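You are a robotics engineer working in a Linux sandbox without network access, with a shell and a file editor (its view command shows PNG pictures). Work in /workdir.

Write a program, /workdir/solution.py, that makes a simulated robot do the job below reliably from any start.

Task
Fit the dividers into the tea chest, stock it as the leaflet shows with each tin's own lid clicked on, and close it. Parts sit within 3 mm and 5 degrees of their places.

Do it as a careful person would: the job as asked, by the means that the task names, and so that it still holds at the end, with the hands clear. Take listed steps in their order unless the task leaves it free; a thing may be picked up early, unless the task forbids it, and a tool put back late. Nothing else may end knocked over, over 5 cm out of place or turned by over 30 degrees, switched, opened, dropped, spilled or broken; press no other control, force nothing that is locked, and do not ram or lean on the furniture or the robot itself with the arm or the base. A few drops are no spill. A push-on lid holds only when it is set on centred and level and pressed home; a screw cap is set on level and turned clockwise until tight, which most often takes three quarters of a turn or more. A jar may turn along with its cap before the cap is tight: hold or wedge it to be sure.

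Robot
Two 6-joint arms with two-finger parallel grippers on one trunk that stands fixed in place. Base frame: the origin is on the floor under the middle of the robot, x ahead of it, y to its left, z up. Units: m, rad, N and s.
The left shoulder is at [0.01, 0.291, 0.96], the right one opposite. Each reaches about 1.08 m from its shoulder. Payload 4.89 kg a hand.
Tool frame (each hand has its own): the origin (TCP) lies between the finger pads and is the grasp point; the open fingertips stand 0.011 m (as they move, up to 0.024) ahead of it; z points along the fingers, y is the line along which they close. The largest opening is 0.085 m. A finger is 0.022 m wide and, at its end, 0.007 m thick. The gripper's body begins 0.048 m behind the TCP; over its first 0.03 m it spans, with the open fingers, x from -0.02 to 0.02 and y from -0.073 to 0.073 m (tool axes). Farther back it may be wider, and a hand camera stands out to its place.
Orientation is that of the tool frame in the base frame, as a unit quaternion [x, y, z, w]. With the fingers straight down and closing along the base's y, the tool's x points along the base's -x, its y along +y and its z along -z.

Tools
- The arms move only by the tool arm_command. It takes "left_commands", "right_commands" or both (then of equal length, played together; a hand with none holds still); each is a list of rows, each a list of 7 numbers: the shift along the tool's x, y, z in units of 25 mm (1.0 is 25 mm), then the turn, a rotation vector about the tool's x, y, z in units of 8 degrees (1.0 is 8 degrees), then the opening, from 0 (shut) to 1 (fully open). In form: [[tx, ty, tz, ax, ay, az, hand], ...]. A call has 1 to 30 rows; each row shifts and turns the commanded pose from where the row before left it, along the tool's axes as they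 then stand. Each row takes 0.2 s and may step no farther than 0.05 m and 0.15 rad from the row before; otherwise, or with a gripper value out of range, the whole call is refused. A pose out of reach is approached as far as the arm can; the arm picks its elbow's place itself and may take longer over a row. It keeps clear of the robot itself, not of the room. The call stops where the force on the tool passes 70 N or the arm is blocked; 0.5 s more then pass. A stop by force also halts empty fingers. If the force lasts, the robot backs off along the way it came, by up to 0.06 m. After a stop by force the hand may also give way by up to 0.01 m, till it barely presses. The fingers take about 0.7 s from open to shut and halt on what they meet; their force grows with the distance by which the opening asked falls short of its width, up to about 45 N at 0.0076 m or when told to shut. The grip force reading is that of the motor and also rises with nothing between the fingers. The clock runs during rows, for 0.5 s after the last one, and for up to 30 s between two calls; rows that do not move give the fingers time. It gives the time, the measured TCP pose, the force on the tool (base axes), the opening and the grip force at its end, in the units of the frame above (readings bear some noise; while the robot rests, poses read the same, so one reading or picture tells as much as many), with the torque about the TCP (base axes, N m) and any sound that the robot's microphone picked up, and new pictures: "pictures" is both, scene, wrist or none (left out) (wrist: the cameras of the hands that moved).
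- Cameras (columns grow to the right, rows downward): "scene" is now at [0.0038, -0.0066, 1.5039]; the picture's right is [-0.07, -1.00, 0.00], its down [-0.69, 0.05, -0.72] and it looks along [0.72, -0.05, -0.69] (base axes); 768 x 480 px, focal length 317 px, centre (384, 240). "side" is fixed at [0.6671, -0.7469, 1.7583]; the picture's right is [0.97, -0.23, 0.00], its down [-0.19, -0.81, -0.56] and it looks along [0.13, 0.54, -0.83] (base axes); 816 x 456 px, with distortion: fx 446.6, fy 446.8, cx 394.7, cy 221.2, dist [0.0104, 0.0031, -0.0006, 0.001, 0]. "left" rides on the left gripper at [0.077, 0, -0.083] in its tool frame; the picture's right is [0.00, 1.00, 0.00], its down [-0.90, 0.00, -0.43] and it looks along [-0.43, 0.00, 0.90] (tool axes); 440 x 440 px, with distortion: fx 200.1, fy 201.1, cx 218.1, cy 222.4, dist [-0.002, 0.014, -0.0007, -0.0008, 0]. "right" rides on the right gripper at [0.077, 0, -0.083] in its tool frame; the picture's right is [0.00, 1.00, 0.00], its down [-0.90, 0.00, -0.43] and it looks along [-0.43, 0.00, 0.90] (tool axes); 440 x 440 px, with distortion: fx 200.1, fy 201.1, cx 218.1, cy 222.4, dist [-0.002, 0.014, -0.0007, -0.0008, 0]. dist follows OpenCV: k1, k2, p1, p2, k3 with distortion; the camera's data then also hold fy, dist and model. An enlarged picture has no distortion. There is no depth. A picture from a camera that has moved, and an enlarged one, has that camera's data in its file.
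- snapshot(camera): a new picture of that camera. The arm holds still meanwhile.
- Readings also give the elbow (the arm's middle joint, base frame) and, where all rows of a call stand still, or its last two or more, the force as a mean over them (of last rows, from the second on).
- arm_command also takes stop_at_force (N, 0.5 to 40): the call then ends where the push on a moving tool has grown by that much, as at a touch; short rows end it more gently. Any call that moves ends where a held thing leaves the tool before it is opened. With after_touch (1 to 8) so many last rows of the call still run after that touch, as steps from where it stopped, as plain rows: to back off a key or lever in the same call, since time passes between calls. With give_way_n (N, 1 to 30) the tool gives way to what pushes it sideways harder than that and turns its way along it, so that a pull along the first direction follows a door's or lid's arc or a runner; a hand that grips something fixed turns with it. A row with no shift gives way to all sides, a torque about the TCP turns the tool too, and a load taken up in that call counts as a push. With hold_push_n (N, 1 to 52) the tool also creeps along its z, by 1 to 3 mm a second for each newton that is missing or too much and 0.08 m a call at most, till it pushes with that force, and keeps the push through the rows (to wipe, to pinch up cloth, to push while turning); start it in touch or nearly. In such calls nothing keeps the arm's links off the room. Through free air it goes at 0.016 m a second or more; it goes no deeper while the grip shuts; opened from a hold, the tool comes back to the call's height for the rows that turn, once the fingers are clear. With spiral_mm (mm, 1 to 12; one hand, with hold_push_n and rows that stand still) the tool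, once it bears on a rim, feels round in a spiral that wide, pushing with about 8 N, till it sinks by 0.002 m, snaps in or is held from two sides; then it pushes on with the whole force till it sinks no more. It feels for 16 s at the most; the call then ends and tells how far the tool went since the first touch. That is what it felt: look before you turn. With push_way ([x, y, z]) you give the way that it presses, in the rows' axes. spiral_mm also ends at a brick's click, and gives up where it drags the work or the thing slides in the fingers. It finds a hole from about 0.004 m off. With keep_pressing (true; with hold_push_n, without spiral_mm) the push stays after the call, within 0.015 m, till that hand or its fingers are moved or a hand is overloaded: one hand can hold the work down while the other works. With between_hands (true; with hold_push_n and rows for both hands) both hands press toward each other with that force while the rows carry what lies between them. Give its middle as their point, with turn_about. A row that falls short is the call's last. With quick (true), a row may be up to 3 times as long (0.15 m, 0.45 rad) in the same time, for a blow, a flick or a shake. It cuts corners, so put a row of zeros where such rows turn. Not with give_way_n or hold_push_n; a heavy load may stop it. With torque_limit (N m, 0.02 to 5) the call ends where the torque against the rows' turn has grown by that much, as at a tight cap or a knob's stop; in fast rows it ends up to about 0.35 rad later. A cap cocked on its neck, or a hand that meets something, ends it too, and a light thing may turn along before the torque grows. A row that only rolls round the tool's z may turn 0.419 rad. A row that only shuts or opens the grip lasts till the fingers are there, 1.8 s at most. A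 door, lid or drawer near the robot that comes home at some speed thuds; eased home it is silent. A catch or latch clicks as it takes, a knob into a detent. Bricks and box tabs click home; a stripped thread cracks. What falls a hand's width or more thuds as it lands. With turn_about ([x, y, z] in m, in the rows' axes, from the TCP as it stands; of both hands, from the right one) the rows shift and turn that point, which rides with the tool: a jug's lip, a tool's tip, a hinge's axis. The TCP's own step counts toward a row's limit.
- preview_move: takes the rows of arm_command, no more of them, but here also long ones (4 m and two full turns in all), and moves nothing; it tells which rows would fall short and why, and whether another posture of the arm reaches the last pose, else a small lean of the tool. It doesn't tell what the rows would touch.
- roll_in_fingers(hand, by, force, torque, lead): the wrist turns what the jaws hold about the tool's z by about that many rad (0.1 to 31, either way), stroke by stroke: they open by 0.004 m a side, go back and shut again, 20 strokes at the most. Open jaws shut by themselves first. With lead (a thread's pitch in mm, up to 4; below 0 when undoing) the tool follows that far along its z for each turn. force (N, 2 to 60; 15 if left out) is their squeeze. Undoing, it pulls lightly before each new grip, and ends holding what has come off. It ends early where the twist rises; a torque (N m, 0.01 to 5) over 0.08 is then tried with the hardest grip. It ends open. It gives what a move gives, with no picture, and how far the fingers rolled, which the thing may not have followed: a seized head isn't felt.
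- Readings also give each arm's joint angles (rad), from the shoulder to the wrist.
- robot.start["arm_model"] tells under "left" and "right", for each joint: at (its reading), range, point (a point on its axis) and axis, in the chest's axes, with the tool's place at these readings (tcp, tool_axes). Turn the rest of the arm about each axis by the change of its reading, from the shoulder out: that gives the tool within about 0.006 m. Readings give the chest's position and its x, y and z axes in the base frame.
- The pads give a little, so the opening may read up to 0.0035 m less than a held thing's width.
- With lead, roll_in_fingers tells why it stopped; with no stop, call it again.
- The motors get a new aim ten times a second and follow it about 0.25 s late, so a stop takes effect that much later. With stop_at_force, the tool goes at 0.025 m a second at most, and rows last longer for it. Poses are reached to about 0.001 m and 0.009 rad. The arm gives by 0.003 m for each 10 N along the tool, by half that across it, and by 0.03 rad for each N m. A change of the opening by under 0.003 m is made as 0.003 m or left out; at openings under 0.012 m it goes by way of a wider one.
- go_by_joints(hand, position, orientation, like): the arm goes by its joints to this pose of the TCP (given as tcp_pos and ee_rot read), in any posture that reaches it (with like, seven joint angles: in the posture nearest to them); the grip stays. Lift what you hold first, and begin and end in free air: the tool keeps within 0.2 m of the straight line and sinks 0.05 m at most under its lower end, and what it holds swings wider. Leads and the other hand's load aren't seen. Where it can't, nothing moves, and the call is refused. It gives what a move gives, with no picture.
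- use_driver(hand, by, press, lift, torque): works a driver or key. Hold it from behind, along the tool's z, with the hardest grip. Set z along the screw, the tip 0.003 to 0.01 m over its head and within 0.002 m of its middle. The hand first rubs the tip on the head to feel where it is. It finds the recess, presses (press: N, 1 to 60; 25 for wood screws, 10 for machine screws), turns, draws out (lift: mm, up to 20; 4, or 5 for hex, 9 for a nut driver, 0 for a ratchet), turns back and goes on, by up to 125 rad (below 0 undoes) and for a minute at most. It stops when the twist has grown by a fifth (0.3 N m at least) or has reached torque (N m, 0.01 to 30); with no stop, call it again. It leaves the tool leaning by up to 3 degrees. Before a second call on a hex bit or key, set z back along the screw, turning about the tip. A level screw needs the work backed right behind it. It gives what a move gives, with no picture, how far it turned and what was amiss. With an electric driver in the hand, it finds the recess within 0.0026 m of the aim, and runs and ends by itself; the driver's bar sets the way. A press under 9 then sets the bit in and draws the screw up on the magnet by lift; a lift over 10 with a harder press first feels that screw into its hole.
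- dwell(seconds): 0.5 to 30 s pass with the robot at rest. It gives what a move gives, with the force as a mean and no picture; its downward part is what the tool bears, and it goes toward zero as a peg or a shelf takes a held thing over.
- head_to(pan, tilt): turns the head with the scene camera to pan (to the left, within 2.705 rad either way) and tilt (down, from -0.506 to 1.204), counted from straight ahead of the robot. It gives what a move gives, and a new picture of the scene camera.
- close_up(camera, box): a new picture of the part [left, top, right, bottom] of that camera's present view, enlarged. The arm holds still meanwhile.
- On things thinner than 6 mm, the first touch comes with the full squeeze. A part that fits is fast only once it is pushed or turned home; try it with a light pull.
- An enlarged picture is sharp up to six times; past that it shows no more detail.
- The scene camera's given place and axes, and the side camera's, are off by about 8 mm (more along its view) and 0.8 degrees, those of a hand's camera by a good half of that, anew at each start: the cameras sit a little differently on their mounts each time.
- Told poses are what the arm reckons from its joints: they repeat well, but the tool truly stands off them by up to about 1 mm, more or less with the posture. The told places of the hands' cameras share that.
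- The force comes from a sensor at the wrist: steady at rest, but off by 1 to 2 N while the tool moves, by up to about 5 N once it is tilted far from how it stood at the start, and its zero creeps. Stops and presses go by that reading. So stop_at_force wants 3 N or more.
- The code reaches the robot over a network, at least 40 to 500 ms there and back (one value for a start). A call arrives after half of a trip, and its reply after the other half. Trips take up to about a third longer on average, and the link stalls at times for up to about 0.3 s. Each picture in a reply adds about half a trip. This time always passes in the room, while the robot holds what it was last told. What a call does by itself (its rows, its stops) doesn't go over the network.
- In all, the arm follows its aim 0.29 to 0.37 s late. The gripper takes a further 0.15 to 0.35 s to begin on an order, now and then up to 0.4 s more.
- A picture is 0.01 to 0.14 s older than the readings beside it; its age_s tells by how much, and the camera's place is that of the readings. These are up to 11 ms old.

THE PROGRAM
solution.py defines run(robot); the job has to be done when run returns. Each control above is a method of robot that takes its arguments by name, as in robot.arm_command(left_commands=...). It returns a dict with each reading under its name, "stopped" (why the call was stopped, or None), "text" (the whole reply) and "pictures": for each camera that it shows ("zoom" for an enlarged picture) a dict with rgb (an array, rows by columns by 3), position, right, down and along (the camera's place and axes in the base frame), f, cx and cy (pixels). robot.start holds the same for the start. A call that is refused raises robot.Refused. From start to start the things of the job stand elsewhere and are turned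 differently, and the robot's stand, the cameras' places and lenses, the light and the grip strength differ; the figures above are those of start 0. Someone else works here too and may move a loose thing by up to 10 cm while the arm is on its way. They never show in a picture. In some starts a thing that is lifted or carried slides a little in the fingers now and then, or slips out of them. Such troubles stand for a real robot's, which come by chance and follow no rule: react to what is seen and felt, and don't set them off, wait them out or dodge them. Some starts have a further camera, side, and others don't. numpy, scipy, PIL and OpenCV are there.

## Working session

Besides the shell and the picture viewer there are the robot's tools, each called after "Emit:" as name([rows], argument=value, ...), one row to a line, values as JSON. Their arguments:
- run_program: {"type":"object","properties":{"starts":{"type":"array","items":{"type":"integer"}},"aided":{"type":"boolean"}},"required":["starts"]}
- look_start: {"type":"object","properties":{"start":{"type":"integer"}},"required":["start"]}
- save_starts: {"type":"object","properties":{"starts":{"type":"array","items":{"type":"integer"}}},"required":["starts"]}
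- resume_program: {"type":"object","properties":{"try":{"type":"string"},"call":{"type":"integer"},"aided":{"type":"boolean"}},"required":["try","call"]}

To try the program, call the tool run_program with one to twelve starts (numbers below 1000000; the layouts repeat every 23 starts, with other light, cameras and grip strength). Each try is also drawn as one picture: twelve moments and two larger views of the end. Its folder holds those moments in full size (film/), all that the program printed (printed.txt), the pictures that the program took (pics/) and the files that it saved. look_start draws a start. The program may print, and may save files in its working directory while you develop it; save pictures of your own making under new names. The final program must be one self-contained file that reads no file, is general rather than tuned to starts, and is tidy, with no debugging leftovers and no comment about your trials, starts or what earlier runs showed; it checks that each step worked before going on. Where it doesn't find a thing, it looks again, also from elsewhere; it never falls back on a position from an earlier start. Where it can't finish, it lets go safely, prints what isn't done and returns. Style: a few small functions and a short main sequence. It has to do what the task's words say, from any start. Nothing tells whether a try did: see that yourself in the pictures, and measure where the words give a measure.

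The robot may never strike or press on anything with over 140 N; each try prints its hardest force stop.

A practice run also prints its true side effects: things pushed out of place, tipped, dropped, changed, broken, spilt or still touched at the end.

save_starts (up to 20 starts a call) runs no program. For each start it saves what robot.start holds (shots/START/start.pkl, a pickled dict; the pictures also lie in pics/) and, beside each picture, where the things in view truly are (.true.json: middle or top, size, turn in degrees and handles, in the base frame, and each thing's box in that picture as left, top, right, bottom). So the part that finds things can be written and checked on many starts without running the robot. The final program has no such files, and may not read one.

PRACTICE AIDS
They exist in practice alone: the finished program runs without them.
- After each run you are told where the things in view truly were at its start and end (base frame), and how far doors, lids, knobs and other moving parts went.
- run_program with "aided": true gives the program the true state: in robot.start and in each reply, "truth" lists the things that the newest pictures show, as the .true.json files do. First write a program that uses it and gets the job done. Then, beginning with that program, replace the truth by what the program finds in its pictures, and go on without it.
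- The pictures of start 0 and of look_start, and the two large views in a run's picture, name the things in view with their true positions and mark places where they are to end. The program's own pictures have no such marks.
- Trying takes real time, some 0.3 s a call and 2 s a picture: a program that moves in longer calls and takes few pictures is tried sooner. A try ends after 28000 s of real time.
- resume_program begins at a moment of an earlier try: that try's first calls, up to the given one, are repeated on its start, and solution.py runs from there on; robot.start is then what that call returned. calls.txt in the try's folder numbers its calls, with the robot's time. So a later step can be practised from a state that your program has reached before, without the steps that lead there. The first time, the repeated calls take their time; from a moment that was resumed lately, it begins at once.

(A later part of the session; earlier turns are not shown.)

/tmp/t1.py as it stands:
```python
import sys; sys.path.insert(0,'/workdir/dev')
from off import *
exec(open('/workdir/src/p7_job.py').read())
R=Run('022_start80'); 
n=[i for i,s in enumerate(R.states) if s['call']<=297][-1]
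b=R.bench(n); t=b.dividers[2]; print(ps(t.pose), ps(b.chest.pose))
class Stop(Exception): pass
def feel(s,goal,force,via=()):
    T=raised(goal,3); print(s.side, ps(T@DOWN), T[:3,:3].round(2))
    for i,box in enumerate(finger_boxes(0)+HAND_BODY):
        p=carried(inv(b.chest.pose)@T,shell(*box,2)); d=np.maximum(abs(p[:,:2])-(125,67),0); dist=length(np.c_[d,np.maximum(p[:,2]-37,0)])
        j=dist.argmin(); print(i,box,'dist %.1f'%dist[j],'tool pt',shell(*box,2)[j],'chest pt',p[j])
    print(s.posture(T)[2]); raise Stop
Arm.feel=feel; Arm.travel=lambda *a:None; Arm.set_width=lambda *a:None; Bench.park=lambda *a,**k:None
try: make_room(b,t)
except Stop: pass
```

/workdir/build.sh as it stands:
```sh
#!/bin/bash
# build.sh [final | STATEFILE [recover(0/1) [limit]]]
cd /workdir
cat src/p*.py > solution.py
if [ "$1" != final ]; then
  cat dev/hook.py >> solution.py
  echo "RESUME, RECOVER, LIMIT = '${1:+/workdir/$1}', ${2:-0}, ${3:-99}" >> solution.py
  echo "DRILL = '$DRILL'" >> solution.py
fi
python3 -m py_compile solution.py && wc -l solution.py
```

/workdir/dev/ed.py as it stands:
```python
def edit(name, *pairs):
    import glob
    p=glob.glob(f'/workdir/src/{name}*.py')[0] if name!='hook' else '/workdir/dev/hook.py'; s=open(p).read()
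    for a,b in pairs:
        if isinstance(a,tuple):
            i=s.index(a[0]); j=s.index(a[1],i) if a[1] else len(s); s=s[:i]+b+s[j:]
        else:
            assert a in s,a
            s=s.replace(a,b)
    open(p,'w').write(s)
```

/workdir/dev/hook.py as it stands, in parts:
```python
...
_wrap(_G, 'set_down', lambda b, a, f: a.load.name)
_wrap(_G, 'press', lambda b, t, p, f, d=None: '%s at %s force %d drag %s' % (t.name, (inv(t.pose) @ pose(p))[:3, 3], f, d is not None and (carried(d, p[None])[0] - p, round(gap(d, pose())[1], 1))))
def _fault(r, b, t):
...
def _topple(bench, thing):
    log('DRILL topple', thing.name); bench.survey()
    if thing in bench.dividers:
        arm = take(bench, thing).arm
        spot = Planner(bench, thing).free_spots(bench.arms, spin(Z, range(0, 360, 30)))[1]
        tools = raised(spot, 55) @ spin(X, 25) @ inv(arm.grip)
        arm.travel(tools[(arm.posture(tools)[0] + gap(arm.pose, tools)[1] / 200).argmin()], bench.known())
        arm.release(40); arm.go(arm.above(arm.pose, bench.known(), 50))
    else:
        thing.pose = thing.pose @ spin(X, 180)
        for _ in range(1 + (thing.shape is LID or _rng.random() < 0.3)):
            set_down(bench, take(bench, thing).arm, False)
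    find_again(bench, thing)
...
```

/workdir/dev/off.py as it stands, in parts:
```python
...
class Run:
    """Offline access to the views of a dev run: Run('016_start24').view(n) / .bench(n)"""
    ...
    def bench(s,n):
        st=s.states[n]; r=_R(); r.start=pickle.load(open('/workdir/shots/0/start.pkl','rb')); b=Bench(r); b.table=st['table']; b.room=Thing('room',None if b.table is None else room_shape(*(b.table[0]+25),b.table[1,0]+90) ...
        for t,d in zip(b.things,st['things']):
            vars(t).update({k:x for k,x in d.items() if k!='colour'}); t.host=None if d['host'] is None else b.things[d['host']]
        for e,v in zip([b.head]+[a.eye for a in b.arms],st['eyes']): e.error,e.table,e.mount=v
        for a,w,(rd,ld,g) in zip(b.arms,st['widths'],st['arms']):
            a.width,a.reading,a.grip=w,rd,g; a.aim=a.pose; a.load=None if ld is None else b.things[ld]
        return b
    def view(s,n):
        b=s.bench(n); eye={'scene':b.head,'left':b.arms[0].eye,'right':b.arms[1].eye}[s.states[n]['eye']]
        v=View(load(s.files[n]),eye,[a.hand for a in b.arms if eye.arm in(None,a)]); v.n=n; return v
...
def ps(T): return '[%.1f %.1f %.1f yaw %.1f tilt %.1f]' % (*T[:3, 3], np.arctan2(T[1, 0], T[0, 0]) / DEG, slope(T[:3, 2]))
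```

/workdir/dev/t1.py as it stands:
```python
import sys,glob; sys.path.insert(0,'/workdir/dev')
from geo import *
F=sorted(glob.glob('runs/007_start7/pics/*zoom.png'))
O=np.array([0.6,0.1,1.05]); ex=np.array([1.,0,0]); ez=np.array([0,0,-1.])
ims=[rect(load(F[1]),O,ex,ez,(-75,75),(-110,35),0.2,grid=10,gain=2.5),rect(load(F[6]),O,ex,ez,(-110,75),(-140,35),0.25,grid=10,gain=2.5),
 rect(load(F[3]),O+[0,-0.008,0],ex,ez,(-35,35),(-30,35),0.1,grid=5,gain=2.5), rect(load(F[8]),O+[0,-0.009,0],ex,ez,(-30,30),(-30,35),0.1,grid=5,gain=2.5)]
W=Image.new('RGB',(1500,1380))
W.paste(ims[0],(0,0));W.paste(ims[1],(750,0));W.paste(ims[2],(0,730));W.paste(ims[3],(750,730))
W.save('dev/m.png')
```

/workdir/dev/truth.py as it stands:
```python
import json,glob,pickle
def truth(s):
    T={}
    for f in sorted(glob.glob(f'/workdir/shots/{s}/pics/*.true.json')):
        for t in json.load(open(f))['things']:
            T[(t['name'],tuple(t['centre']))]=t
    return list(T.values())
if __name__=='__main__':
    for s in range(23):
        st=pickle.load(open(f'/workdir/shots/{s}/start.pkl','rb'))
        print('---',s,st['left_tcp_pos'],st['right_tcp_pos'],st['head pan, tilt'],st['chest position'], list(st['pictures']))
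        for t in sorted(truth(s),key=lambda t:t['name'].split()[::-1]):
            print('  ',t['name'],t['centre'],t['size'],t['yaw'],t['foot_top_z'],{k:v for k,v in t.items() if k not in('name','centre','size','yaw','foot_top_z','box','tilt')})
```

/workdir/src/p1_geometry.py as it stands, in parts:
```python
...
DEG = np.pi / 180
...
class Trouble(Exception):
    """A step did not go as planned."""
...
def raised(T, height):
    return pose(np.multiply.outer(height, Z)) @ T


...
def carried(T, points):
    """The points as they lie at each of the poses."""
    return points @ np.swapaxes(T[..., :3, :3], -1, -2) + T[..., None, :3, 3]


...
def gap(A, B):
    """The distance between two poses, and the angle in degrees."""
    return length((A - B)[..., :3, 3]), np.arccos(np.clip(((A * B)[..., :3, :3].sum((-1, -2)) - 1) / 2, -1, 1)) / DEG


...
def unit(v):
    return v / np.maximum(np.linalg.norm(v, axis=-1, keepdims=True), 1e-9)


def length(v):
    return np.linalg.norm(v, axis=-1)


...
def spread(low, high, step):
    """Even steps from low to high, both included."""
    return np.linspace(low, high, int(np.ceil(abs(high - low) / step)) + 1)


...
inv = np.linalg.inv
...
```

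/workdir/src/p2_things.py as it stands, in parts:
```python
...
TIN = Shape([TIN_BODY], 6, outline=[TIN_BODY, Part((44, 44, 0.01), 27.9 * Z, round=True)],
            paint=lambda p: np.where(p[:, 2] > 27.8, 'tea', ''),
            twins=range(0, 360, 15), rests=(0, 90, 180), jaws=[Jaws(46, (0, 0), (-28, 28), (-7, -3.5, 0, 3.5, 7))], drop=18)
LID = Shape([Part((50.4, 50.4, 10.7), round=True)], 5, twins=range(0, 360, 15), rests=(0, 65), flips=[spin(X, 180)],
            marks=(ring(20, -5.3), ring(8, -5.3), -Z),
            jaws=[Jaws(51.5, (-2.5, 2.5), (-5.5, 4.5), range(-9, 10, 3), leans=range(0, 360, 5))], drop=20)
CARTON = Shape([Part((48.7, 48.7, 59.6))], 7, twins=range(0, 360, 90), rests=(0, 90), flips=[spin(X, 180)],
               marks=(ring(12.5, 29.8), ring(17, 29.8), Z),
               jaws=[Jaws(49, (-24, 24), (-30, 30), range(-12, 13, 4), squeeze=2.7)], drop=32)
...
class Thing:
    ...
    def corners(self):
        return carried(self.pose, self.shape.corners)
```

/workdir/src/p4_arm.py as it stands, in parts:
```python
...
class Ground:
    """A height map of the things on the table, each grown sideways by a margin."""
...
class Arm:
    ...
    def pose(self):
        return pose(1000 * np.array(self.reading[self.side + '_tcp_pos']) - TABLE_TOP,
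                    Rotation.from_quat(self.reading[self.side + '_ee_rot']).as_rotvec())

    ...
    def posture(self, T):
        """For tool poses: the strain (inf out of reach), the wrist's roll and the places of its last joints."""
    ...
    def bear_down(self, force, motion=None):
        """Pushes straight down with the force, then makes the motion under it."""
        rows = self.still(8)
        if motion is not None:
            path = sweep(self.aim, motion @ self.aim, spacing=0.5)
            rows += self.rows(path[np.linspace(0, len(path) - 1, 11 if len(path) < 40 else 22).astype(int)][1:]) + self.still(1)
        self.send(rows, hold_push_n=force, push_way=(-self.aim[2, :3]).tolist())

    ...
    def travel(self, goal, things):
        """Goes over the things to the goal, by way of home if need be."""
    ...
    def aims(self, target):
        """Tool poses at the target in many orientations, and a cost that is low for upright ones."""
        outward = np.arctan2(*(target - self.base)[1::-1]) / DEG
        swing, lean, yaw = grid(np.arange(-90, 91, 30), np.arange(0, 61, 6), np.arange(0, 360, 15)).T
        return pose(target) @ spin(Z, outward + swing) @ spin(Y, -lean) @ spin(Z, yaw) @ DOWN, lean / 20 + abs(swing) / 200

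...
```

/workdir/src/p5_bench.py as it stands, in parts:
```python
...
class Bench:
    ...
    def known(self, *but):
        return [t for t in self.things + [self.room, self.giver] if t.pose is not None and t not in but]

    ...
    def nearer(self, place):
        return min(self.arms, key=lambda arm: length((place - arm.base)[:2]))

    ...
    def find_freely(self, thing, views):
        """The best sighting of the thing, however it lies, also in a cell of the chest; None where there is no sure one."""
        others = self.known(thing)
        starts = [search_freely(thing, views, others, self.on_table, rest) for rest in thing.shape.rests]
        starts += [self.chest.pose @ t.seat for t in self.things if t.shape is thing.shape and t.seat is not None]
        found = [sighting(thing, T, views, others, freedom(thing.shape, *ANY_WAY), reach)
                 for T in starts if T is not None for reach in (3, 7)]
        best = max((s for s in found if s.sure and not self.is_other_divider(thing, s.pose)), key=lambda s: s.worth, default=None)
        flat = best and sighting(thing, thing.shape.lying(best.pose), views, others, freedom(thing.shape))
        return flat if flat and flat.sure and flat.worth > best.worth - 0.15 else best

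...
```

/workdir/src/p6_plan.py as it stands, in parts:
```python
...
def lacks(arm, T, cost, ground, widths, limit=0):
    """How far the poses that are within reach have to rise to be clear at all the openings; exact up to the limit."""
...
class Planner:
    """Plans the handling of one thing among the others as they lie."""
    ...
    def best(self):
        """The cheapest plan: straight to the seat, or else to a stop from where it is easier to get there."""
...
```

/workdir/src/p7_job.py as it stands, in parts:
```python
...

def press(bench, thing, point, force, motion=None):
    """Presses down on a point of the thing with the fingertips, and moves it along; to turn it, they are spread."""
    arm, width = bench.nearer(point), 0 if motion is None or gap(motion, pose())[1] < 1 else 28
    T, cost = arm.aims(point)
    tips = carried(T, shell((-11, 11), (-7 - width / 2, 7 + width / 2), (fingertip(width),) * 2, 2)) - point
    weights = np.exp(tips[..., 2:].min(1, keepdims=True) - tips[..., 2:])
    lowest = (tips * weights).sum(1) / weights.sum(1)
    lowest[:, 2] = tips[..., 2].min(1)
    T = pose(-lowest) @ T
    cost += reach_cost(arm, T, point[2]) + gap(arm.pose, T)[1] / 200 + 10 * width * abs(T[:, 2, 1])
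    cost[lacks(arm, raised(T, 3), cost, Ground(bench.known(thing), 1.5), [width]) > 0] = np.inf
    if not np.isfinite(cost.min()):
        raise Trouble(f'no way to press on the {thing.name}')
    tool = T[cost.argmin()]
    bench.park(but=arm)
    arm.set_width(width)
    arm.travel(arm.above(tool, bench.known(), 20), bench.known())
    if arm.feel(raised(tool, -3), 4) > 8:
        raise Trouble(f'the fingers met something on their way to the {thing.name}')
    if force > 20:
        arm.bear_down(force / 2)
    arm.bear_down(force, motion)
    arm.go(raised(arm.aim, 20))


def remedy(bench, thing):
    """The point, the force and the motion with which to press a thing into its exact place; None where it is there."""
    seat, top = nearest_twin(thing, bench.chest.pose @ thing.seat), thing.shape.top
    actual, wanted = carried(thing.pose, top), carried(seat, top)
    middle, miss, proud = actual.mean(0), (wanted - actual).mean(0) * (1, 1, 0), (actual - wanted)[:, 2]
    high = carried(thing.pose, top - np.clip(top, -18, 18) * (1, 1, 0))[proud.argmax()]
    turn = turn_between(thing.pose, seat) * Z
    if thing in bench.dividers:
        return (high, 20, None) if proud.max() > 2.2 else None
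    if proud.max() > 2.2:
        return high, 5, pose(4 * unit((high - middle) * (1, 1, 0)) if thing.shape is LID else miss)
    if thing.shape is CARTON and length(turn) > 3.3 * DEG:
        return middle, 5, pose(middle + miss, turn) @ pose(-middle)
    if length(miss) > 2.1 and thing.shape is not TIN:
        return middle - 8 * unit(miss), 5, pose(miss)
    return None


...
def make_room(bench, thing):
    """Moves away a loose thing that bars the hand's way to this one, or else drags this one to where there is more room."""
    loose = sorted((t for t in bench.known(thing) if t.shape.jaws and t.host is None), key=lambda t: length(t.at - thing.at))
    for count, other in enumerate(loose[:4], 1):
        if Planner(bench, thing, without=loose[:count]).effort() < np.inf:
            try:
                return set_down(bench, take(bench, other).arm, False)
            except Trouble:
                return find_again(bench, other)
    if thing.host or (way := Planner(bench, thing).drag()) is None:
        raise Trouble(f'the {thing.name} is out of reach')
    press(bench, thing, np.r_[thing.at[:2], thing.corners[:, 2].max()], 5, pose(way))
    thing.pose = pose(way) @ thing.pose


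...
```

```bash
cd /workdir && python3 - <<'E'
exec(open('/workdir/dev/ed.py').read())
edit('p7',('''def press(bench, thing, point, force, motion=None):
    """Presses down on a point of the thing with the fingertips, and moves it along; to turn it, they are spread."""
    arm, width = bench.nearer(point), 0 if motion is None or gap(motion, pose())[1] < 1 else 28
    T, cost = arm.aims(point)
''','''def pressing_pose(bench, arm, thing, point, way, width):
    """The tool pose that sets the fingertips on the point, with room for the hand all along the way."""
    T, cost = arm.aims(point)
'''),
('''    cost[lacks(arm, raised(T, 3), cost, Ground(bench.known(thing), 1.5), [width]) > 0] = np.inf
    if not np.isfinite(cost.min()):
        raise Trouble(f'no way to press on the {thing.name}')
    tool = T[cost.argmin()]
''','''    ground = Ground(bench.known(thing), 1.5)
    for step in spread(0, length(way), 20):
        cost[lacks(arm, pose(step * unit(way) + 3 * Z) @ T, cost, ground, [width]) > 0] = np.inf
    if not np.isfinite(cost.min()):
        raise Trouble(f'no way to press on the {thing.name}')
    return T[cost.argmin()]


def press(bench, thing, point, force, way=0 * Z, turn=0 * Z):
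    """Presses down on a point of the thing with the fingertips, and moves it that way; to turn it, they are spread."""
    arm, width = bench.nearer(point), 28 if turn.any() else 0
    tool = pressing_pose(bench, arm, thing, point, way, width)
'''),
("    arm.bear_down(force, motion)\n","    arm.bear_down(force, pose(point + way, turn) @ pose(-point) if way.any() else None)\n"),
('"""The point, the force and the motion with which','"""The point, force, way and turn with which'),
("(high, 20, None) if","(high, 20) if"),
("pose(4 * unit((high - middle) * (1, 1, 0)) if thing.shape is LID else miss)","4 * unit((high - middle) * (1, 1, 0)) if thing.shape is LID else miss"),
("return middle, 5, pose(middle + miss, turn) @ pose(-middle)","return middle, 5, miss, turn"),
("return middle - 8 * unit(miss), 5, pose(miss)","return middle - 8 * unit(miss), 5, miss"),
("thing.corners[:, 2].max()], 5, pose(way))","thing.corners[:, 2].max()], 5, way)"))
edit('hook',("lambda b, t, p, f, d=None: '%s at %s force %d drag %s' % (t.name, (inv(t.pose) @ pose(p))[:3, 3], f, d is not None and (carried(d, p[None])[0] - p, round(gap(d, pose())[1], 1)))",
"lambda b, t, p, f, w=0 * Z, r=0 * Z: '%s at %s force %d drag %s %.1f' % (t.name, (inv(t.pose) @ pose(p))[:3, 3], f, w, length(r) / DEG)"))
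edit('hook',("""        arm.travel(tools[(arm.posture(tools)[0] + gap(arm.pose, tools)[1] / 200).argmin()], bench.known())
""","""        arm.travel(tools[(arm.posture(tools)[0] + arm.posture(raised(tools, 100))[0] + gap(arm.pose, tools)[1] / 200).argmin()], bench.known())
"""))
E
sed -n '/^def pressing_pose/,/^def settle/p' src/p7_job.py; python3 /tmp/t1.py | head -3; (time python3 dev/t_plan.py -q $(seq 0 22)) 2>&1 | tail -30
```

```text
def pressing_pose(bench, arm, thing, point, way, width):
    """The tool pose that sets the fingertips on the point, with room for the hand all along the way."""
    T, cost = arm.aims(point)
    tips = carried(T, shell((-11, 11), (-7 - width / 2, 7 + width / 2), (fingertip(width),) * 2, 2)) - point
    weights = np.exp(tips[..., 2:].min(1, keepdims=True) - tips[..., 2:])
    lowest = (tips * weights).sum(1) / weights.sum(1)
    lowest[:, 2] = tips[..., 2].min(1)
    T = pose(-lowest) @ T
    cost += reach_cost(arm, T, point[2]) + gap(arm.pose, T)[1] / 200 + 10 * width * abs(T[:, 2, 1])
    ground = Ground(bench.known(thing), 1.5)
    for step in spread(0, length(way), 20):
        cost[lacks(arm, pose(step * unit(way) + 3 * Z) @ T, cost, ground, [width]) > 0] = np.inf
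    if not np.isfinite(cost.min()):
        raise Trouble(f'no way to press on the {thing.name}')
    return T[cost.argmin()]


def press(bench, thing, point, force, way=0 * Z, turn=0 * Z):
    """Presses down on a point of the thing with the fingertips, and moves it that way; to turn it, they are spread."""
    arm, width = bench.nearer(point), 28 if turn.any() else 0
    tool = pressing_pose(bench, arm, thing, point, way, width)
    bench.park(but=arm)
    arm.set_width(width)
    arm.travel(arm.above(tool, bench.known(), 20), bench.known())
    if arm.feel(raised(tool, -3), 4) > 8:
        raise Trouble(f'the fingers met something on their way to the {thing.name}')
    if force > 20:
        arm.bear_down(force / 2)
    arm.bear_down(force, pose(point + way, turn) @ pose(-point) if way.any() else None)
    arm.go(raised(arm.aim, 20))


def remedy(bench, thing):
    """The point, force, way and turn with which to press a thing into its exact place; None where it is there."""
    seat, top = nearest_twin(thing, bench.chest.pose @ thing.seat), thing.shape.top
    actual, wanted = carried(thing.pose, top), carried(seat, top)
    middle, miss, proud = actual.mean(0), (wanted - actual).mean(0) * (1, 1, 0), (actual - wanted)[:, 2]
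    high = carried(thing.pose, top - np.clip(top, -18, 18) * (1, 1, 0))[proud.argmax()]
    turn = turn_between(thing.pose, seat) * Z
    if thing in bench.dividers:
        return (high, 20) if proud.max() > 2.2 else None
    if proud.max() > 2.2:
        return high, 5, 4 * unit((high - middle) * (1, 1, 0)) if thing.shape is LID else miss
    if thing.shape is CARTON and length(turn) > 3.3 * DEG:
        return middle, 5, miss, turn
    if length(miss) > 2.1 and thing.shape is not TIN:
        return middle - 8 * unit(miss), 5, miss
    return None


def settle(bench, thing):
[737.8 -50.8 2.0 yaw 37.6 tilt 90.0] [745.3 74.6 37.0 yaw -153.5 tilt 0.0]
right [737.8 -50.8 28.2 yaw -46.4 tilt 0.0] [[-0.69  0.72  0.  ]
 [ 0.72  0.69 -0.  ]
start 1
start 2
start 3
  purple tea bag carton  right cost 12.1 open 16 tilt  0/ 0 tip x0 z3.7 drop 0.0 [696.0 -42.0 29.8 yaw 0.0 tilt 0.0] 0.8s 
start 4
start 5
start 6
start 7
start 8
start 9
start 10
start 11
start 12
start 13
start 14
  red tea tin            right cost 13.4 open 16 tilt  0/ 0 tip x0 z1.2 drop 0.0 [696.0 -126.0 27.9 yaw 0.0 tilt 0.0] 1.1s 
start 15
  blue tea tin           right cost 10.4 open 16 tilt 10/10 tip x0 z1.2 drop 0.0 [696.0 -78.0 27.9 yaw 0.0 tilt 0.0] 0.9s 
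start 16
  blue tea tin           right cost 9.1 open 16 tilt  0/ 0 tip x0 z6.2 drop 0.0 [696.0 -66.0 27.9 yaw 0.0 tilt 0.0] 1.1s 
start 17
start 18
start 19
start 20
start 21
start 22

real	5m1.117s
user	4m58.258s
sys	0m3.188s
```

```bash
cd /workdir && DRILL=drops ./build.sh
```

```text
1959 solution.py
```

Emit:
run_program(starts=[81,82,83,84,85,86,87,88])

```text
start 81: the program ran to its end; ended at 1331 s after 631 calls; force stops 0; side effects: none; picture: runs/025_start81/film.png
truly, at the start (base frame, m): tea chest middle [0.743, 0.104, 0.777], turned -179.0 degrees; long divider middle [0.758, 0.35, 0.768], turned -97.0 degrees; short divider middle [0.657, 0.363, 0.768], turned -97.0 degrees; short divider middle [0.69, 0.359, 0.768], turned -97.0 degrees; short divider middle [0.724, 0.354, 0.768], turned -97.0 degrees; red tea tin middle [0.7, 0.244, 0.768], turned -89.0 degrees; green tea tin middle [0.63, -0.376, 0.768], turned 109.0 degrees; blue tea tin middle [0.75, -0.027, 0.768], turned 58.0 degrees; yellow tea tin middle [0.892, -0.346, 0.768], turned -81.0 degrees; teal tea bag carton middle [0.671, -0.155, 0.77], turned -144.0 degrees; white tea bag carton middle [0.633, -0.29, 0.77], turned -172.0 degrees; purple tea bag carton middle [0.728, -0.349, 0.77], turned -73.0 degrees; orange tea bag carton middle [0.855, -0.414, 0.77], turned -93.0 degrees; tea chest lid middle [0.878, 0.412, 0.757], turned -92.0 degrees; red tin lid middle [0.872, -0.075, 0.745], turned -134.0 degrees; green tin lid middle [0.967, -0.263, 0.745], turned -93.0 degrees
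truly, at the end (base frame, m): tea chest middle [0.744, 0.108, 0.777], turned -180.0 degrees; long divider middle [0.744, 0.107, 0.77], turned -180.0 degrees; short divider middle [0.687, 0.107, 0.77], turned -90.0 degrees; short divider middle [0.745, 0.108, 0.77], turned -90.0 degrees; short divider middle [0.802, 0.108, 0.77], turned -90.0 degrees; red tea tin middle [0.774, 0.08, 0.776], turned -115.0 degrees; green tea tin middle [0.659, 0.079, 0.776], turned 147.0 degrees; blue tea tin middle [0.83, 0.082, 0.776], turned 12.0 degrees; yellow tea tin middle [0.717, 0.079, 0.776], turned -31.0 degrees; teal tea bag carton middle [0.716, 0.138, 0.778], turned -91.0 degrees; white tea bag carton middle [0.83, 0.137, 0.778], turned 178.0 degrees; purple tea bag carton middle [0.657, 0.137, 0.778], turned -91.0 degrees; orange tea bag carton middle [0.774, 0.138, 0.778], turned -1.0 degrees; tea chest lid middle [0.744, 0.109, 0.826], turned -180.0 degrees; red tin lid middle [0.774, 0.08, 0.802], turned -16.0 degrees; green tin lid middle [0.659, 0.079, 0.802], turned -40.0 degrees

start 82: the program ran to its end; ended at 2287 s after 920 calls; force stops 0; side effects: none; picture: runs/025_start82/film.png
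truly, at the start (base frame, m): tea chest middle [0.801, 0.043, 0.777], turned -93.0 degrees; long divider middle [0.758, 0.38, 0.768], turned -94.0 degrees; short divider middle [0.656, 0.387, 0.768], turned -94.0 degrees; short divider middle [0.69, 0.385, 0.768], turned -94.0 degrees; short divider middle [0.724, 0.382, 0.768], turned -94.0 degrees; red tea tin middle [0.976, -0.168, 0.768], turned 57.0 degrees; green tea tin middle [0.733, -0.137, 0.768], turned -129.0 degrees; blue tea tin middle [0.635, -0.137, 0.768], turned -20.0 degrees; yellow tea tin middle [0.872, -0.233, 0.768], turned 61.0 degrees; teal tea bag carton middle [0.659, 0.16, 0.77], turned -62.0 degrees; white tea bag carton middle [0.663, -0.048, 0.77], turned 162.0 degrees; purple tea bag carton middle [0.963, -0.272, 0.77], turned -59.0 degrees; orange tea bag carton middle [0.655, -0.303, 0.77], turned -82.0 degrees; tea chest lid middle [0.894, 0.332, 0.757], turned -90.0 degrees; red tin lid middle [0.989, -0.456, 0.745], turned -33.0 degrees; green tin lid middle [0.873, -0.15, 0.745], turned -128.0 degrees
truly, at the end (base frame, m): tea chest middle [0.804, 0.047, 0.777], turned -93.0 degrees; long divider middle [0.804, 0.047, 0.77], turned -93.0 degrees; short divider middle [0.804, 0.047, 0.77], turned 177.0 degrees; short divider middle [0.8, -0.011, 0.77], turned 177.0 degrees; short divider middle [0.806, 0.105, 0.77], turned 177.0 degrees; red tea tin middle [0.833, 0.073, 0.776], turned 83.0 degrees; green tea tin middle [0.828, -0.041, 0.776], turned 174.0 degrees; blue tea tin middle [0.837, 0.13, 0.776], turned 14.0 degrees; yellow tea tin middle [0.832, 0.016, 0.776], turned 95.0 degrees; teal tea bag carton middle [0.774, 0.02, 0.778], turned -92.0 degrees; white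 tea bag carton middle [0.781, 0.136, 0.778], turned 175.0 degrees; purple tea bag carton middle [0.77, -0.038, 0.778], turned -93.0 degrees; orange tea bag carton middle [0.777, 0.077, 0.778], turned -93.0 degrees; tea chest lid middle [0.804, 0.046, 0.826], turned -93.0 degrees; red tin lid middle [0.833, 0.073, 0.802], turned 6.0 degrees; green tin lid middle [0.828, -0.041, 0.802], turned -101.0 degrees

start 83: the program ran to its end; ended at 4756 s after 2200 calls; force stops 0; side effects: none; picture: runs/025_start83/film.png
truly, at the start (base frame, m): tea chest middle [0.858, 0.15, 0.777], turned -86.0 degrees; long divider middle [0.79, 0.409, 0.768], turned -125.0 degrees; short divider middle [0.706, 0.467, 0.768], turned -125.0 degrees; short divider middle [0.734, 0.448, 0.768], turned -125.0 degrees; short divider middle [0.762, 0.428, 0.768], turned -125.0 degrees; red tea tin middle [0.898, -0.23, 0.768], turned 170.0 degrees; green tea tin middle [1.027, 0.14, 0.768], turned -108.0 degrees; blue tea tin middle [0.966, -0.331, 0.768], turned 81.0 degrees; yellow tea tin middle [0.665, -0.372, 0.768], turned -171.0 degrees; teal tea bag carton middle [0.686, -0.039, 0.77], turned 142.0 degrees; white tea bag carton middle [0.728, 0.072, 0.77], turned 79.0 degrees; purple tea bag carton middle [0.709, -0.22, 0.77], turned 7.0 degrees; orange tea bag carton middle [0.953, -0.132, 0.77], turned 56.0 degrees; tea chest lid middle [0.965, 0.501, 0.757], turned -88.0 degrees; red tin lid middle [0.785, -0.301, 0.745], turned -99.0 degrees; green tin lid middle [1.043, -0.041, 0.745], turned 123.0 degrees
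truly, at the end (base frame, m): tea chest middle [0.862, 0.151, 0.777], turned -87.0 degrees; long divider middle [0.863, 0.151, 0.77], turned -87.0 degrees; short divider middle [0.866, 0.093, 0.77], turned 3.0 degrees; short divider middle [0.863, 0.152, 0.77], turned -177.0 degrees; short divider middle [0.859, 0.21, 0.77], turned -177.0 degrees; red tea tin middle [0.887, 0.18, 0.776], turned -161.0 degrees; green tea tin middle [0.896, 0.068, 0.776], turned -140.0 degrees; blue tea tin middle [0.886, 0.239, 0.776], turned -62.0 degrees; yellow tea tin middle [0.893, 0.125, 0.776], turned -136.0 degrees; teal tea bag carton middle [0.838, 0.124, 0.789], turned -177.0 degrees; white tea bag carton middle [0.829, 0.236, 0.778], turned 90.0 degrees; purple tea bag carton middle [0.838, 0.063, 0.778], turned 4.0 degrees; orange tea bag carton middle [0.831, 0.179, 0.778], turned 93.0 degrees; tea chest lid middle [0.862, 0.153, 0.83], turned -87.0 degrees; red tin lid middle [0.837, 0.123, 0.753], turned -96.0 degrees; green tin lid middle [0.896, 0.068, 0.802], turned 150.0 degrees

start 84: the program ran to its end; ended at 1768 s after 638 calls; force stops 0; side effects: none; picture: runs/025_start84/film.png
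truly, at the start (base frame, m): tea chest middle [0.831, 0.102, 0.777], turned 39.0 degrees; long divider middle [0.743, 0.383, 0.768], turned -91.0 degrees; short divider middle [0.641, 0.386, 0.768], turned -91.0 degrees; short divider middle [0.675, 0.385, 0.768], turned -91.0 degrees; short divider middle [0.709, 0.384, 0.768], turned -91.0 degrees; red tea tin middle [1.019, -0.25, 0.768], turned 44.0 degrees; green tea tin middle [0.643, 0.016, 0.768], turned 64.0 degrees; blue tea tin middle [0.959, -0.163, 0.768], turned -78.0 degrees; yellow tea tin middle [0.851, -0.366, 0.768], turned -54.0 degrees; teal tea bag carton middle [0.931, -0.246, 0.77], turned -166.0 degrees; white tea bag carton middle [0.636, -0.253, 0.77], turned -146.0 degrees; purple tea bag carton middle [0.642, -0.367, 0.77], turned -18.0 degrees; orange tea bag carton middle [0.719, -0.387, 0.77], turned 109.0 degrees; tea chest lid middle [0.911, 0.482, 0.757], turned 172.0 degrees; red tin lid middle [0.848, -0.162, 0.745], turned -142.0 degrees; green tin lid middle [0.828, -0.279, 0.745], turned 151.0 degrees
truly, at the end (base frame, m): tea chest middle [0.829, 0.103, 0.777], turned 39.0 degrees; long divider middle [0.829, 0.103, 0.77], turned -141.0 degrees; short divider middle [0.784, 0.067, 0.77], turned -51.0 degrees; short divider middle [0.875, 0.139, 0.77], turned 129.0 degrees; short divider middle [0.829, 0.103, 0.77], turned -51.0 degrees; red tea tin middle [0.788, 0.109, 0.776], turned -2.0 degrees; green tea tin middle [0.879, 0.179, 0.776], turned 28.0 degrees; blue tea tin middle [0.777, 0.025, 0.776], turned 44.0 degrees; yellow tea tin middle [0.834, 0.142, 0.776], turned 29.0 degrees; teal tea bag carton middle [0.931, -0.246, 0.77], turned -166.0 degrees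; white tea bag carton middle [0.636, -0.253, 0.77], turned -146.0 degrees; purple tea bag carton middle [0.642, -0.367, 0.77], turned -18.0 degrees; orange tea bag carton middle [0.719, -0.387, 0.77], turned 109.0 degrees; tea chest lid middle [0.911, 0.482, 0.757], turned 172.0 degrees; red tin lid middle [0.848, -0.162, 0.745], turned -142.0 degrees; green tin lid middle [0.828, -0.279, 0.745], turned 151.0 degrees
ValueError: matmul: Input operand 1 does not have enough dimensions (has 0, gufunc core with signature (n?,k),(k,m?)->(n?,m?) requires 1)

start 85: the program ran to its end; ended at 2001 s after 886 calls; force stops 0; side effects: none; picture: runs/025_start85/film.png
truly, at the start (base frame, m): tea chest middle [0.874, 0.218, 0.777], turned -98.0 degrees; long divider middle [0.822, 0.534, 0.768], turned -103.0 degrees; short divider middle [0.723, 0.557, 0.768], turned -103.0 degrees; short divider middle [0.756, 0.549, 0.768], turned -103.0 degrees; short divider middle [0.789, 0.542, 0.768], turned -103.0 degrees; red tea tin middle [0.882, 0.039, 0.768], turned -2.0 degrees; green tea tin middle [0.756, -0.282, 0.768], turned -118.0 degrees; blue tea tin middle [0.896, -0.181, 0.768], turned 146.0 degrees; yellow tea tin middle [0.839, -0.099, 0.768], turned 23.0 degrees; teal tea bag carton middle [0.709, 0.292, 0.77], turned 10.0 degrees; white tea bag carton middle [0.729, 0.179, 0.77], turned 3.0 degrees; purple tea bag carton middle [1.013, 0.003, 0.77], turned -170.0 degrees; orange tea bag carton middle [0.793, -0.009, 0.77], turned 137.0 degrees; tea chest lid middle [0.964, 0.517, 0.757], turned -97.0 degrees; red tin lid middle [0.693, 0.057, 0.745], turned 23.0 degrees; green tin lid middle [1.011, 0.261, 0.745], turned -159.0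 degrees
truly, at the end (base frame, m): tea chest middle [0.873, 0.218, 0.777], turned -98.0 degrees; long divider middle [0.873, 0.218, 0.77], turned -98.0 degrees; short divider middle [0.865, 0.161, 0.77], turned 172.0 degrees; short divider middle [0.873, 0.218, 0.77], turned 172.0 degrees; short divider middle [0.881, 0.276, 0.77], turned 172.0 degrees; red tea tin middle [0.904, 0.243, 0.776], turned 16.0 degrees; green tea tin middle [0.89, 0.129, 0.776], turned 26.0 degrees; blue tea tin middle [0.913, 0.3, 0.776], turned -76.0 degrees; yellow tea tin middle [0.899, 0.187, 0.776], turned 13.0 degrees; teal tea bag carton middle [0.841, 0.193, 0.778], turned -8.0 degrees; white tea bag carton middle [0.856, 0.309, 0.778], turned -9.0 degrees; purple tea bag carton middle [0.832, 0.137, 0.778], turned 171.0 degrees; orange tea bag carton middle [0.849, 0.252, 0.778], turned 172.0 degrees; tea chest lid middle [0.874, 0.218, 0.826], turned -98.0 degrees; red tin lid middle [0.904, 0.243, 0.802], turned 52.0 degrees; green tin lid middle [0.89, 0.129, 0.802], turned 155.0 degrees

start 86: the program ran to its end; ended at 1966 s after 795 calls; force stops 0; side effects: none; picture: runs/025_start86/film.png
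truly, at the start (base frame, m): tea chest middle [0.818, 0.164, 0.777], turned -93.0 degrees; long divider middle [0.756, 0.452, 0.768], turned -75.0 degrees; short divider middle [0.658, 0.425, 0.768], turned -75.0 degrees; short divider middle [0.691, 0.434, 0.768], turned -75.0 degrees; short divider middle [0.723, 0.443, 0.768], turned -75.0 degrees; red tea tin middle [0.801, -0.269, 0.768], turned 17.0 degrees; green tea tin middle [0.891, -0.19, 0.768], turned -132.0 degrees; blue tea tin middle [0.742, -0.192, 0.768], turned -112.0 degrees; yellow tea tin middle [0.883, -0.071, 0.768], turned -120.0 degrees; teal tea bag carton middle [0.685, -0.022, 0.77], turned 77.0 degrees; white tea bag carton middle [0.686, 0.165, 0.77], turned -16.0 degrees; purple tea bag carton middle [0.649, -0.189, 0.77], turned -94.0 degrees; orange tea bag carton middle [0.691, -0.101, 0.77], turned 71.0 degrees; tea chest lid middle [0.956, 0.452, 0.757], turned -83.0 degrees; red tin lid middle [0.707, -0.375, 0.745], turned -141.0 degrees; green tin lid middle [0.949, 0.148, 0.745], turned 125.0 degrees
truly, at the end (base frame, m): tea chest middle [0.821, 0.164, 0.777], turned -94.0 degrees; long divider middle [0.821, 0.165, 0.77], turned -93.0 degrees; short divider middle [0.824, 0.222, 0.77], turned -3.0 degrees; short divider middle [0.817, 0.107, 0.77], turned -4.0 degrees; short divider middle [0.82, 0.164, 0.77], turned 176.0 degrees; red tea tin middle [0.852, 0.19, 0.776], turned 23.0 degrees; green tea tin middle [0.843, 0.076, 0.776], turned -156.0 degrees; blue tea tin middle [0.855, 0.248, 0.776], turned -67.0 degrees; yellow tea tin middle [0.848, 0.134, 0.776], turned -95.0 degrees; teal tea bag carton middle [0.791, 0.137, 0.778], turned 86.0 degrees;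 white tea bag carton middle [0.796, 0.253, 0.778], turned -2.0 degrees; purple tea bag carton middle [0.786, 0.079, 0.778], turned -94.0 degrees; orange tea bag carton middle [0.795, 0.195, 0.778], turned 86.0 degrees; tea chest lid middle [0.821, 0.164, 0.826], turned -94.0 degrees; red tin lid middle [0.852, 0.19, 0.802], turned -91.0 degrees; green tin lid middle [0.843, 0.076, 0.802], turned -23.0 degrees

start 87: the program ran to its end; ended at 2371 s after 950 calls; force stops 0; side effects: none; picture: runs/025_start87/film.png
truly, at the start (base frame, m): tea chest middle [0.837, 0.1, 0.777], turned -85.0 degrees; long divider middle [0.729, 0.414, 0.768], turned -86.0 degrees; short divider middle [0.627, 0.407, 0.768], turned -86.0 degrees; short divider middle [0.661, 0.41, 0.768], turned -86.0 degrees; short divider middle [0.695, 0.412, 0.768], turned -86.0 degrees; red tea tin middle [0.645, -0.025, 0.768], turned 152.0 degrees; green tea tin middle [0.868, -0.102, 0.768], turned 24.0 degrees; blue tea tin middle [0.631, -0.179, 0.768], turned -71.0 degrees; yellow tea tin middle [0.944, -0.429, 0.768], turned -180.0 degrees; teal tea bag carton middle [0.968, 0.108, 0.77], turned 91.0 degrees; white tea bag carton middle [0.793, -0.353, 0.77], turned 41.0 degrees; purple tea bag carton middle [0.649, 0.157, 0.77], turned -86.0 degrees; orange tea bag carton middle [0.702, -0.358, 0.77], turned -154.0 degrees; tea chest lid middle [1.01, 0.477, 0.757], turned -117.0 degrees; red tin lid middle [1.049, -0.222, 0.745], turned 174.0 degrees; green tin lid middle [0.765, -0.095, 0.745], turned 123.0 degrees
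truly, at the end (base frame, m): tea chest middle [0.841, 0.1, 0.777], turned -86.0 degrees; long divider middle [0.841, 0.1, 0.77], turned -86.0 degrees; short divider middle [0.837, 0.158, 0.77], turned -176.0 degrees; short divider middle [0.841, 0.101, 0.77], turned -176.0 degrees; short divider middle [0.845, 0.043, 0.77], turned -176.0 degrees; red tea tin middle [0.868, 0.131, 0.776], turned 129.0 degrees; green tea tin middle [0.876, 0.017, 0.776], turned 6.0 degrees; blue tea tin middle [0.863, 0.188, 0.776], turned -141.0 degrees; yellow tea tin middle [0.871, 0.073, 0.776], turned -174.0 degrees; teal tea bag carton middle [0.814, 0.069, 0.778], turned 94.0 degrees; white tea bag carton middle [0.806, 0.185, 0.778], turned 2.0 degrees; purple tea bag carton middle [0.817, 0.011, 0.778], turned -84.0 degrees; orange tea bag carton middle [0.81, 0.127, 0.778], turned -175.0 degrees; tea chest lid middle [0.841, 0.1, 0.826], turned -86.0 degrees; red tin lid middle [0.868, 0.131, 0.802], turned -9.0 degrees; green tin lid middle [0.876, 0.017, 0.802], turned 95.0 degrees

start 88: the program ran to its end; ended at 2329 s after 973 calls; force stops 0; side effects: none; picture: runs/025_start88/film.png
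truly, at the start (base frame, m): tea chest middle [0.846, 0.07, 0.777], turned 18.0 degrees; long divider middle [0.739, 0.366, 0.768], turned -101.0 degrees; short divider middle [0.639, 0.385, 0.768], turned -101.0 degrees; short divider middle [0.672, 0.378, 0.768], turned -101.0 degrees; short divider middle [0.706, 0.372, 0.768], turned -101.0 degrees; red tea tin middle [0.647, 0.209, 0.768], turned 164.0 degrees; green tea tin middle [0.785, -0.312, 0.768], turned -157.0 degrees; blue tea tin middle [0.639, -0.273, 0.768], turned 79.0 degrees; yellow tea tin middle [0.852, -0.101, 0.768], turned -161.0 degrees; teal tea bag carton middle [0.642, -0.014, 0.77], turned 6.0 degrees; white tea bag carton middle [0.77, -0.111, 0.77], turned 54.0 degrees; purple tea bag carton middle [0.852, -0.225, 0.77], turned -147.0 degrees; orange tea bag carton middle [0.742, -0.425, 0.77], turned -76.0 degrees; tea chest lid middle [1.023, 0.465, 0.757], turned -40.0 degrees; red tin lid middle [1.095, -0.188, 0.745], turned -70.0 degrees; green tin lid middle [0.681, -0.134, 0.745], turned -1.0 degrees
truly, at the end (base frame, m): tea chest middle [0.849, 0.07, 0.777], turned 17.0 degrees; long divider middle [0.849, 0.07, 0.77], turned -163.0 degrees; short divider middle [0.849, 0.07, 0.77], turned -73.0 degrees; short divider middle [0.905, 0.087, 0.77], turned -73.0 degrees; short divider middle [0.794, 0.053, 0.77], turned -73.0 degrees; red tea tin middle [0.813, 0.089, 0.776], turned 119.0 degrees; green tea tin middle [0.924, 0.122, 0.776], turned -40.0 degrees; blue tea tin middle [0.759, 0.073, 0.776], turned 49.0 degrees; yellow tea tin middle [0.87, 0.106, 0.776], turned 149.0 degrees; teal tea bag carton middle [0.885, 0.053, 0.778], turned -74.0 degrees;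 white tea bag carton middle [0.776, 0.017, 0.778], turned 17.0 degrees; purple tea bag carton middle [0.941, 0.069, 0.778], turned -163.0 degrees; orange tea bag carton middle [0.83, 0.034, 0.778], turned -163.0 degrees; tea chest lid middle [0.849, 0.07, 0.826], turned 17.0 degrees; red tin lid middle [0.813, 0.09, 0.803], turned -30.0 degrees; green tin lid middle [0.924, 0.122, 0.802], turned 45.0 degrees
```

```bash
cd /workdir; for s in 83 84; do echo == $s; dev/ev 025_start$s | grep -E "DRILL|END|slipped|Error" | head -20; done; dev/ev 025_start84 | tail -42 | head -30; tail -22 runs/025_start84/log.txt | cut -c1-160; for s in 81 82 85 86 87 88; do echo $s drops $(grep -c "DRILL drop" runs/025_start$s/log.txt) slips $(grep -c "send TROUBLE\|slipped out" runs/025_start$s/log.txt) failed $(grep -c "DRILL FAILED" runs/025_start$s/log.txt) snaps $(grep -c "heard.*snap" runs/025_start$s/log.txt); done
```

```text
== 83
43 DRILL drop long divider row 8 of 23
90 DRILL drop short divider 1 row 11 of 18
196 DRILL drop short divider 3 row 18 of 23
282 DRILL drop blue tea tin row 24 of 30
545 DRILL drop green tin lid row 3 of 16
597 DRILL drop red tin lid row 22 of 27
714 DRILL FAILED the red tin lid could not be fitted
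781 DRILL drop teal carton row 14 of 18
903 DRILL drop purple carton row 3 of 20
1041 DRILL FAILED the red tin lid is nowhere to be seen
2197 DRILL FAILED the tea chest lid could not be fitted
2200 END
== 84
43 DRILL drop long divider row 4 of 19
109 DRILL drop short divider 1 row 13 of 22
206 DRILL drop short divider 3 row 12 of 20
290 DRILL drop blue tea tin row 17 of 24
537 DRILL FAILED the blue tea tin is nowhere to be seen
547 DRILL drop green tea tin row 13 of 30
ValueError: matmul: Input operand 1 does not have enough dimensions (has 0, gufunc core with signature (n?,k),(k,m?)->(n?,m?) requ
638 END
43 DRILL drop long divider row 4 of 19
44 hover TROUBLE drill drop
44 find_again long divider
54 seek -> [750.3 360.0 29.0 y-95.8 t0.5]
109 DRILL drop short divider 1 row 13 of 22
110 hover TROUBLE drill drop
110 find_again short divider 1
126 seek -> [678.1 149.8 2.0 y-96.3 t90.0]
135 hand_over left
206 DRILL drop short divider 3 row 12 of 20
207 hover TROUBLE drill drop
207 find_again short divider 3
223 seek -> [701.7 204.5 2.0 y-99.2 t90.0]
232 hand_over left
255 seek -> [732.5 -76.9 22.0 y-0.2 t0.0]
290 DRILL drop blue tea tin row 17 of 24
291 hover TROUBLE drill drop
291 find_again blue tea tin
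351 seek -> [777.1 23.8 27.9 y-55.6 t0.0]
351 take TROUBLE no way to take the blue tea tin
351 make_room blue tea tin
351 make_room TROUBLE the blue tea tin is out of reach
351 find_again blue tea tin
413 seek TROUBLE the blue tea tin is nowhere to be seen
475 seek TROUBLE the blue tea tin is nowhere to be seen
537 seek TROUBLE the blue tea tin is nowhere to be seen
537 DRILL FAILED the blue tea tin is nowhere to be seen
547 DRILL drop green tea tin row 13 of 30
548 hover TROUBLE drill drop
548 find_again green tea tin
 634 1755.9      see [271, 272] tea chest [828.5 103.4 37.0 yaw -141.3 tilt 0.0] moved 2.9 0.9 fill 0.70 edges 0.53 
 634 1755.9      see [271, 272] tea chest [828.5 103.4 37.0 yaw -141.3 tilt 0.0] moved 2.9 0.9 fill 0.70 edges 0.53 
 637 1766.9      see [274] tea chest [828.8 103.8 37.0 yaw 38.7 tilt 0.0] moved 0.4 0.0 fill 0.65 edges 0.73 
 638 1766.9      see [273, 275] yellow tea tin [833.4 143.2 36.6 yaw 85.8 tilt 0.1] moved 2.0 2.1 fill 0.36 edges 0.94 
 638 1766.9    remedy -> yellow tea tin off [-0.1 -0.5  0.4] proud 0.4 turn 0.1 ok 
 638 1766.9  DRILL OK
 638 1766.9  Traceback (most recent call last):
  File "solution.py", line 1899, in run
    drill(robot)
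    ~~~~~^^^^^^^
  File "solution.py", line 1940, in drill
    for t, l in zip(tins, lids): _attempt(close_tin, bench, t, l)
                                 ~~~~~~~~^^^^^^^^^^^^^^^^^^^^^^^^
  File "solution.py", line 1906, in _attempt
    try: f(bench, *a); log('DRILL OK')
         ~^^^^^^^^^^^
  File "solution.py", line 1752, in close_tin
    lid.seat[:2, 3] = (tin.seat + inv(bench.chest.pose) @ tin.pose)[:2, 3] / 2
                                  ~~~~~~~~~~~~~~~~~~~~~~^~~~~~~~~~
ValueError: matmul: Input operand 1 does not have enough dimensions (has 0, gufunc core with signature (n?,k),(k,m?)->(n?,m?) requires 1)

 638 1766.9  END cpu 382 pics 278
81 drops 4 slips 0 failed 0 snaps 4
82 drops 9 slips 0 failed 0 snaps 4
85 drops 7 slips 0 failed 0 snaps 4
86 drops 7 slips 0 failed 0 snaps 4
87 drops 8 slips 0 failed 0 snaps 4
88 drops 7 slips 0 failed 0 snaps 4
```

```bash
cd /workdir && for d in runs/01[6-9]* runs/02[0-5]*; do [ -f $d/log.txt ] || continue; awk -v d=${d#runs/} '/hover TROUBLE.*slipped|set_down TROUBLE.*slipped|hand_over TROUBLE.*slipped/{if(!f){f=1; n=$0; sub(/.*TROUBLE the /,"",n); sub(/ slipped.*/,"",n)}} / take [a-z]/{t=$0; sub(/.*\[/,"[",t); if(!f) from=t} f&&/seek ->/{s=$0; sub(/.*seek -> /,"",s); printf "%s %s from %s to %s\n", d, n, from, s; f=0}' $d/log.txt; done | sed -E 's/ yaw [-0-9.]+//g; s/\.[0-9]//g; s/TRUE.*//; s/_start/ /' | cut -c1-110
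```

```text
016 24 short divider 3 from [717 467 28 tilt 0] to [721 458 40 tilt 0]
016 32 short divider 3 from [682 363 28 tilt 0] to [763 232 21 tilt 0]
016 32 green tea tin from [731 70 27 tilt 0] to [738 47 26 tilt 0]
019 47 long divider from [591 -383 2 tilt 90] to [846 -86 2 tilt 90]
019 48 short divider 1 from [760 241 2 tilt 90] to [747 220 2 tilt 90]
019 52 green tea tin from [690 271 27 tilt 0] to [746 132 27 tilt 0]
020 58 short divider 2 from [910 284 2 tilt 90] to [935 83 2 tilt 90]
020 61 teal tea bag carton from [852 318 29 tilt 0] to [816 327 29 tilt 0]
021 65 short divider 1 from [706 372 28 tilt 0] to [706 371 22 tilt 0]
021 65 tea chest lid from [1024 465 17 tilt 0] to [933 419 17 tilt 0]
021 66 short divider 1 from [727 448 28 tilt 0] to [733 454 22 tilt 0]
021 66 blue tea tin from [1056 -236 27 tilt 0] to [1046 -236 27 tilt 0]
021 66 red tin lid from [887 -137 5 tilt 0] to [868 -220 5 tilt 0]
021 66 yellow tin lid from [685 27 5 tilt 0] to [687 30 5 tilt 0]
021 66 orange tea bag carton from [770 -214 29 tilt 0] to [773 -99 29 tilt 0]
021 67 long divider from [760 452 28 tilt 0] to [765 403 35 tilt 40]
021 67 green tea tin from [791 -116 27 tilt 0] to [723 -129 27 tilt 0]
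021 67 yellow tea tin from [621 -190 27 tilt 0] to [616 -165 27 tilt 0]
021 72 purple tea bag carton from [696 -30 29 tilt 0] to [692 -39 29 tilt 0]
```

```bash
cd /workdir && W=140 dev/lg 025_start84 291 413 'NOTHING' | grep -E "see \[|seek" | awk '$NF>0.35 || /seek/' | head -30
```

```text
295 seek blue tea tin(array([757.7, 57.2, 115. ]),)
309 see [126, 127, 128] blue tea tin [771.6 20.8 44.2 y-115.0 t161.4] moved 1.5 9.4 fill 0.09 edges 0.58 
309 see [126, 127, 128] blue tea tin [771.6 20.8 44.2 y-131.2 t161.5] moved 1.5 6.7 fill 0.09 edges 0.58 
321 see [131, 132, 133] blue tea tin [765.8 28.9 56.6 y-111.7 t18.0] moved 17.0 14.8 fill 0.42 edges 0.37 
329 see [135, 136, 137] blue tea tin [779.1 42.1 81.0 y-49.5 t7.1] moved 3.8 4.1 fill 0.34 edges 0.36 
343 see [141, 142, 143] blue tea tin [779.1 30.7 74.1 y-141.2 t21.0] moved 2.9 10.7 fill 0.35 edges 0.38 
343 see [141, 142, 143] blue tea tin [785.8 24.5 69.7 y-137.9 t28.9] moved 11.4 12.1 fill 0.28 edges 0.40 
351 see [145, 146, 147] blue tea tin [783.1 26.9 33.8 y-57.6 t13.4] moved 1.3 8.6 fill 0.38 edges 0.66 
351 see [145, 146, 147] blue tea tin [782.3 26.6 33.9 y-61.7 t11.8] moved 0.8 10.5 fill 0.37 edges 0.67 
351 see [145, 146, 147] blue tea tin [777.1 23.8 27.9 y-55.6] moved 6.7 1.4 fill 0.41 edges 0.52 
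351 seek -> [777.1 23.8 27.9 y-55.6]
355 seek blue tea tin(array([777.1, 23.8, 27.9]),)
381 see [158, 159, 160] blue tea tin [778.8 20.9 40.5 y1.5 t166.6] moved 1.5 4.7 fill 0.06 edges 0.65 
381 see [158, 159, 160] blue tea tin [777.1 21.9 38.9 y0.1 t170.5] moved 3.9 8.7 fill 0.07 edges 0.64 
411 see [172, 173, 174] blue tea tin [775.0 24.8 62.7 y-28.2 t32.1] moved 2.3 8.5 fill 0.29 edges 0.39 
411 see [172, 173, 174] blue tea tin [784.9 27.7 61.2 y-30.2 t28.0] moved 10.5 3.3 fill 0.24 edges 0.39 
413 seek TROUBLE the blue tea tin is nowhere to be seen
```

```bash
cd /workdir && python3 - <<'E'
exec(open('/workdir/dev/ed.py').read())
edit('p5',("""        starts += [self.chest.pose @ t.seat for t in self.things if t.shape is thing.shape and t.seat is not None]
""","""        alike = (TIN, CARTON) if thing.shape is TIN else (thing.shape,)
        starts += [self.chest.pose @ t.seat for t in self.things if t.shape in alike and t.seat is not None]
"""))
E
cat > /tmp/t3.py <<'E'
import sys; sys.path.insert(0,'/workdir/dev')
from off import *
R=Run('025_start84')
for ns in ([126,127,128],[145,146,147],[158,159,160]):
    b=R.bench(ns[-1]); t=b.tins['blue']; t.pose=None
    s=b.find_freely(t,[R.view(n) for n in ns]); print(s and (ps(s.pose),s.fill,s.edges))
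t.pose=b.chest.pose@pose((-29,-29,-1)); t.host=b.chest
p=Planner(b,t).best(); print(p.cost,p.final,p.opening)
E
python3 /tmp/t3.py
```

```text
('[774.6 22.7 27.9 yaw 40.6 tilt 0.0]', np.float64(0.3976356088645873), np.float64(0.48614604344322165))
('[776.3 26.7 35.8 yaw 33.8 tilt 2.5]', np.float64(0.3628918272861679), np.float64(0.7132389035842539))
('[776.1 21.3 27.9 yaw 37.9 tilt 0.0]', np.float64(0.39864028497330395), np.float64(0.492176775822857))
3.5723734211353597 True 62.0
```

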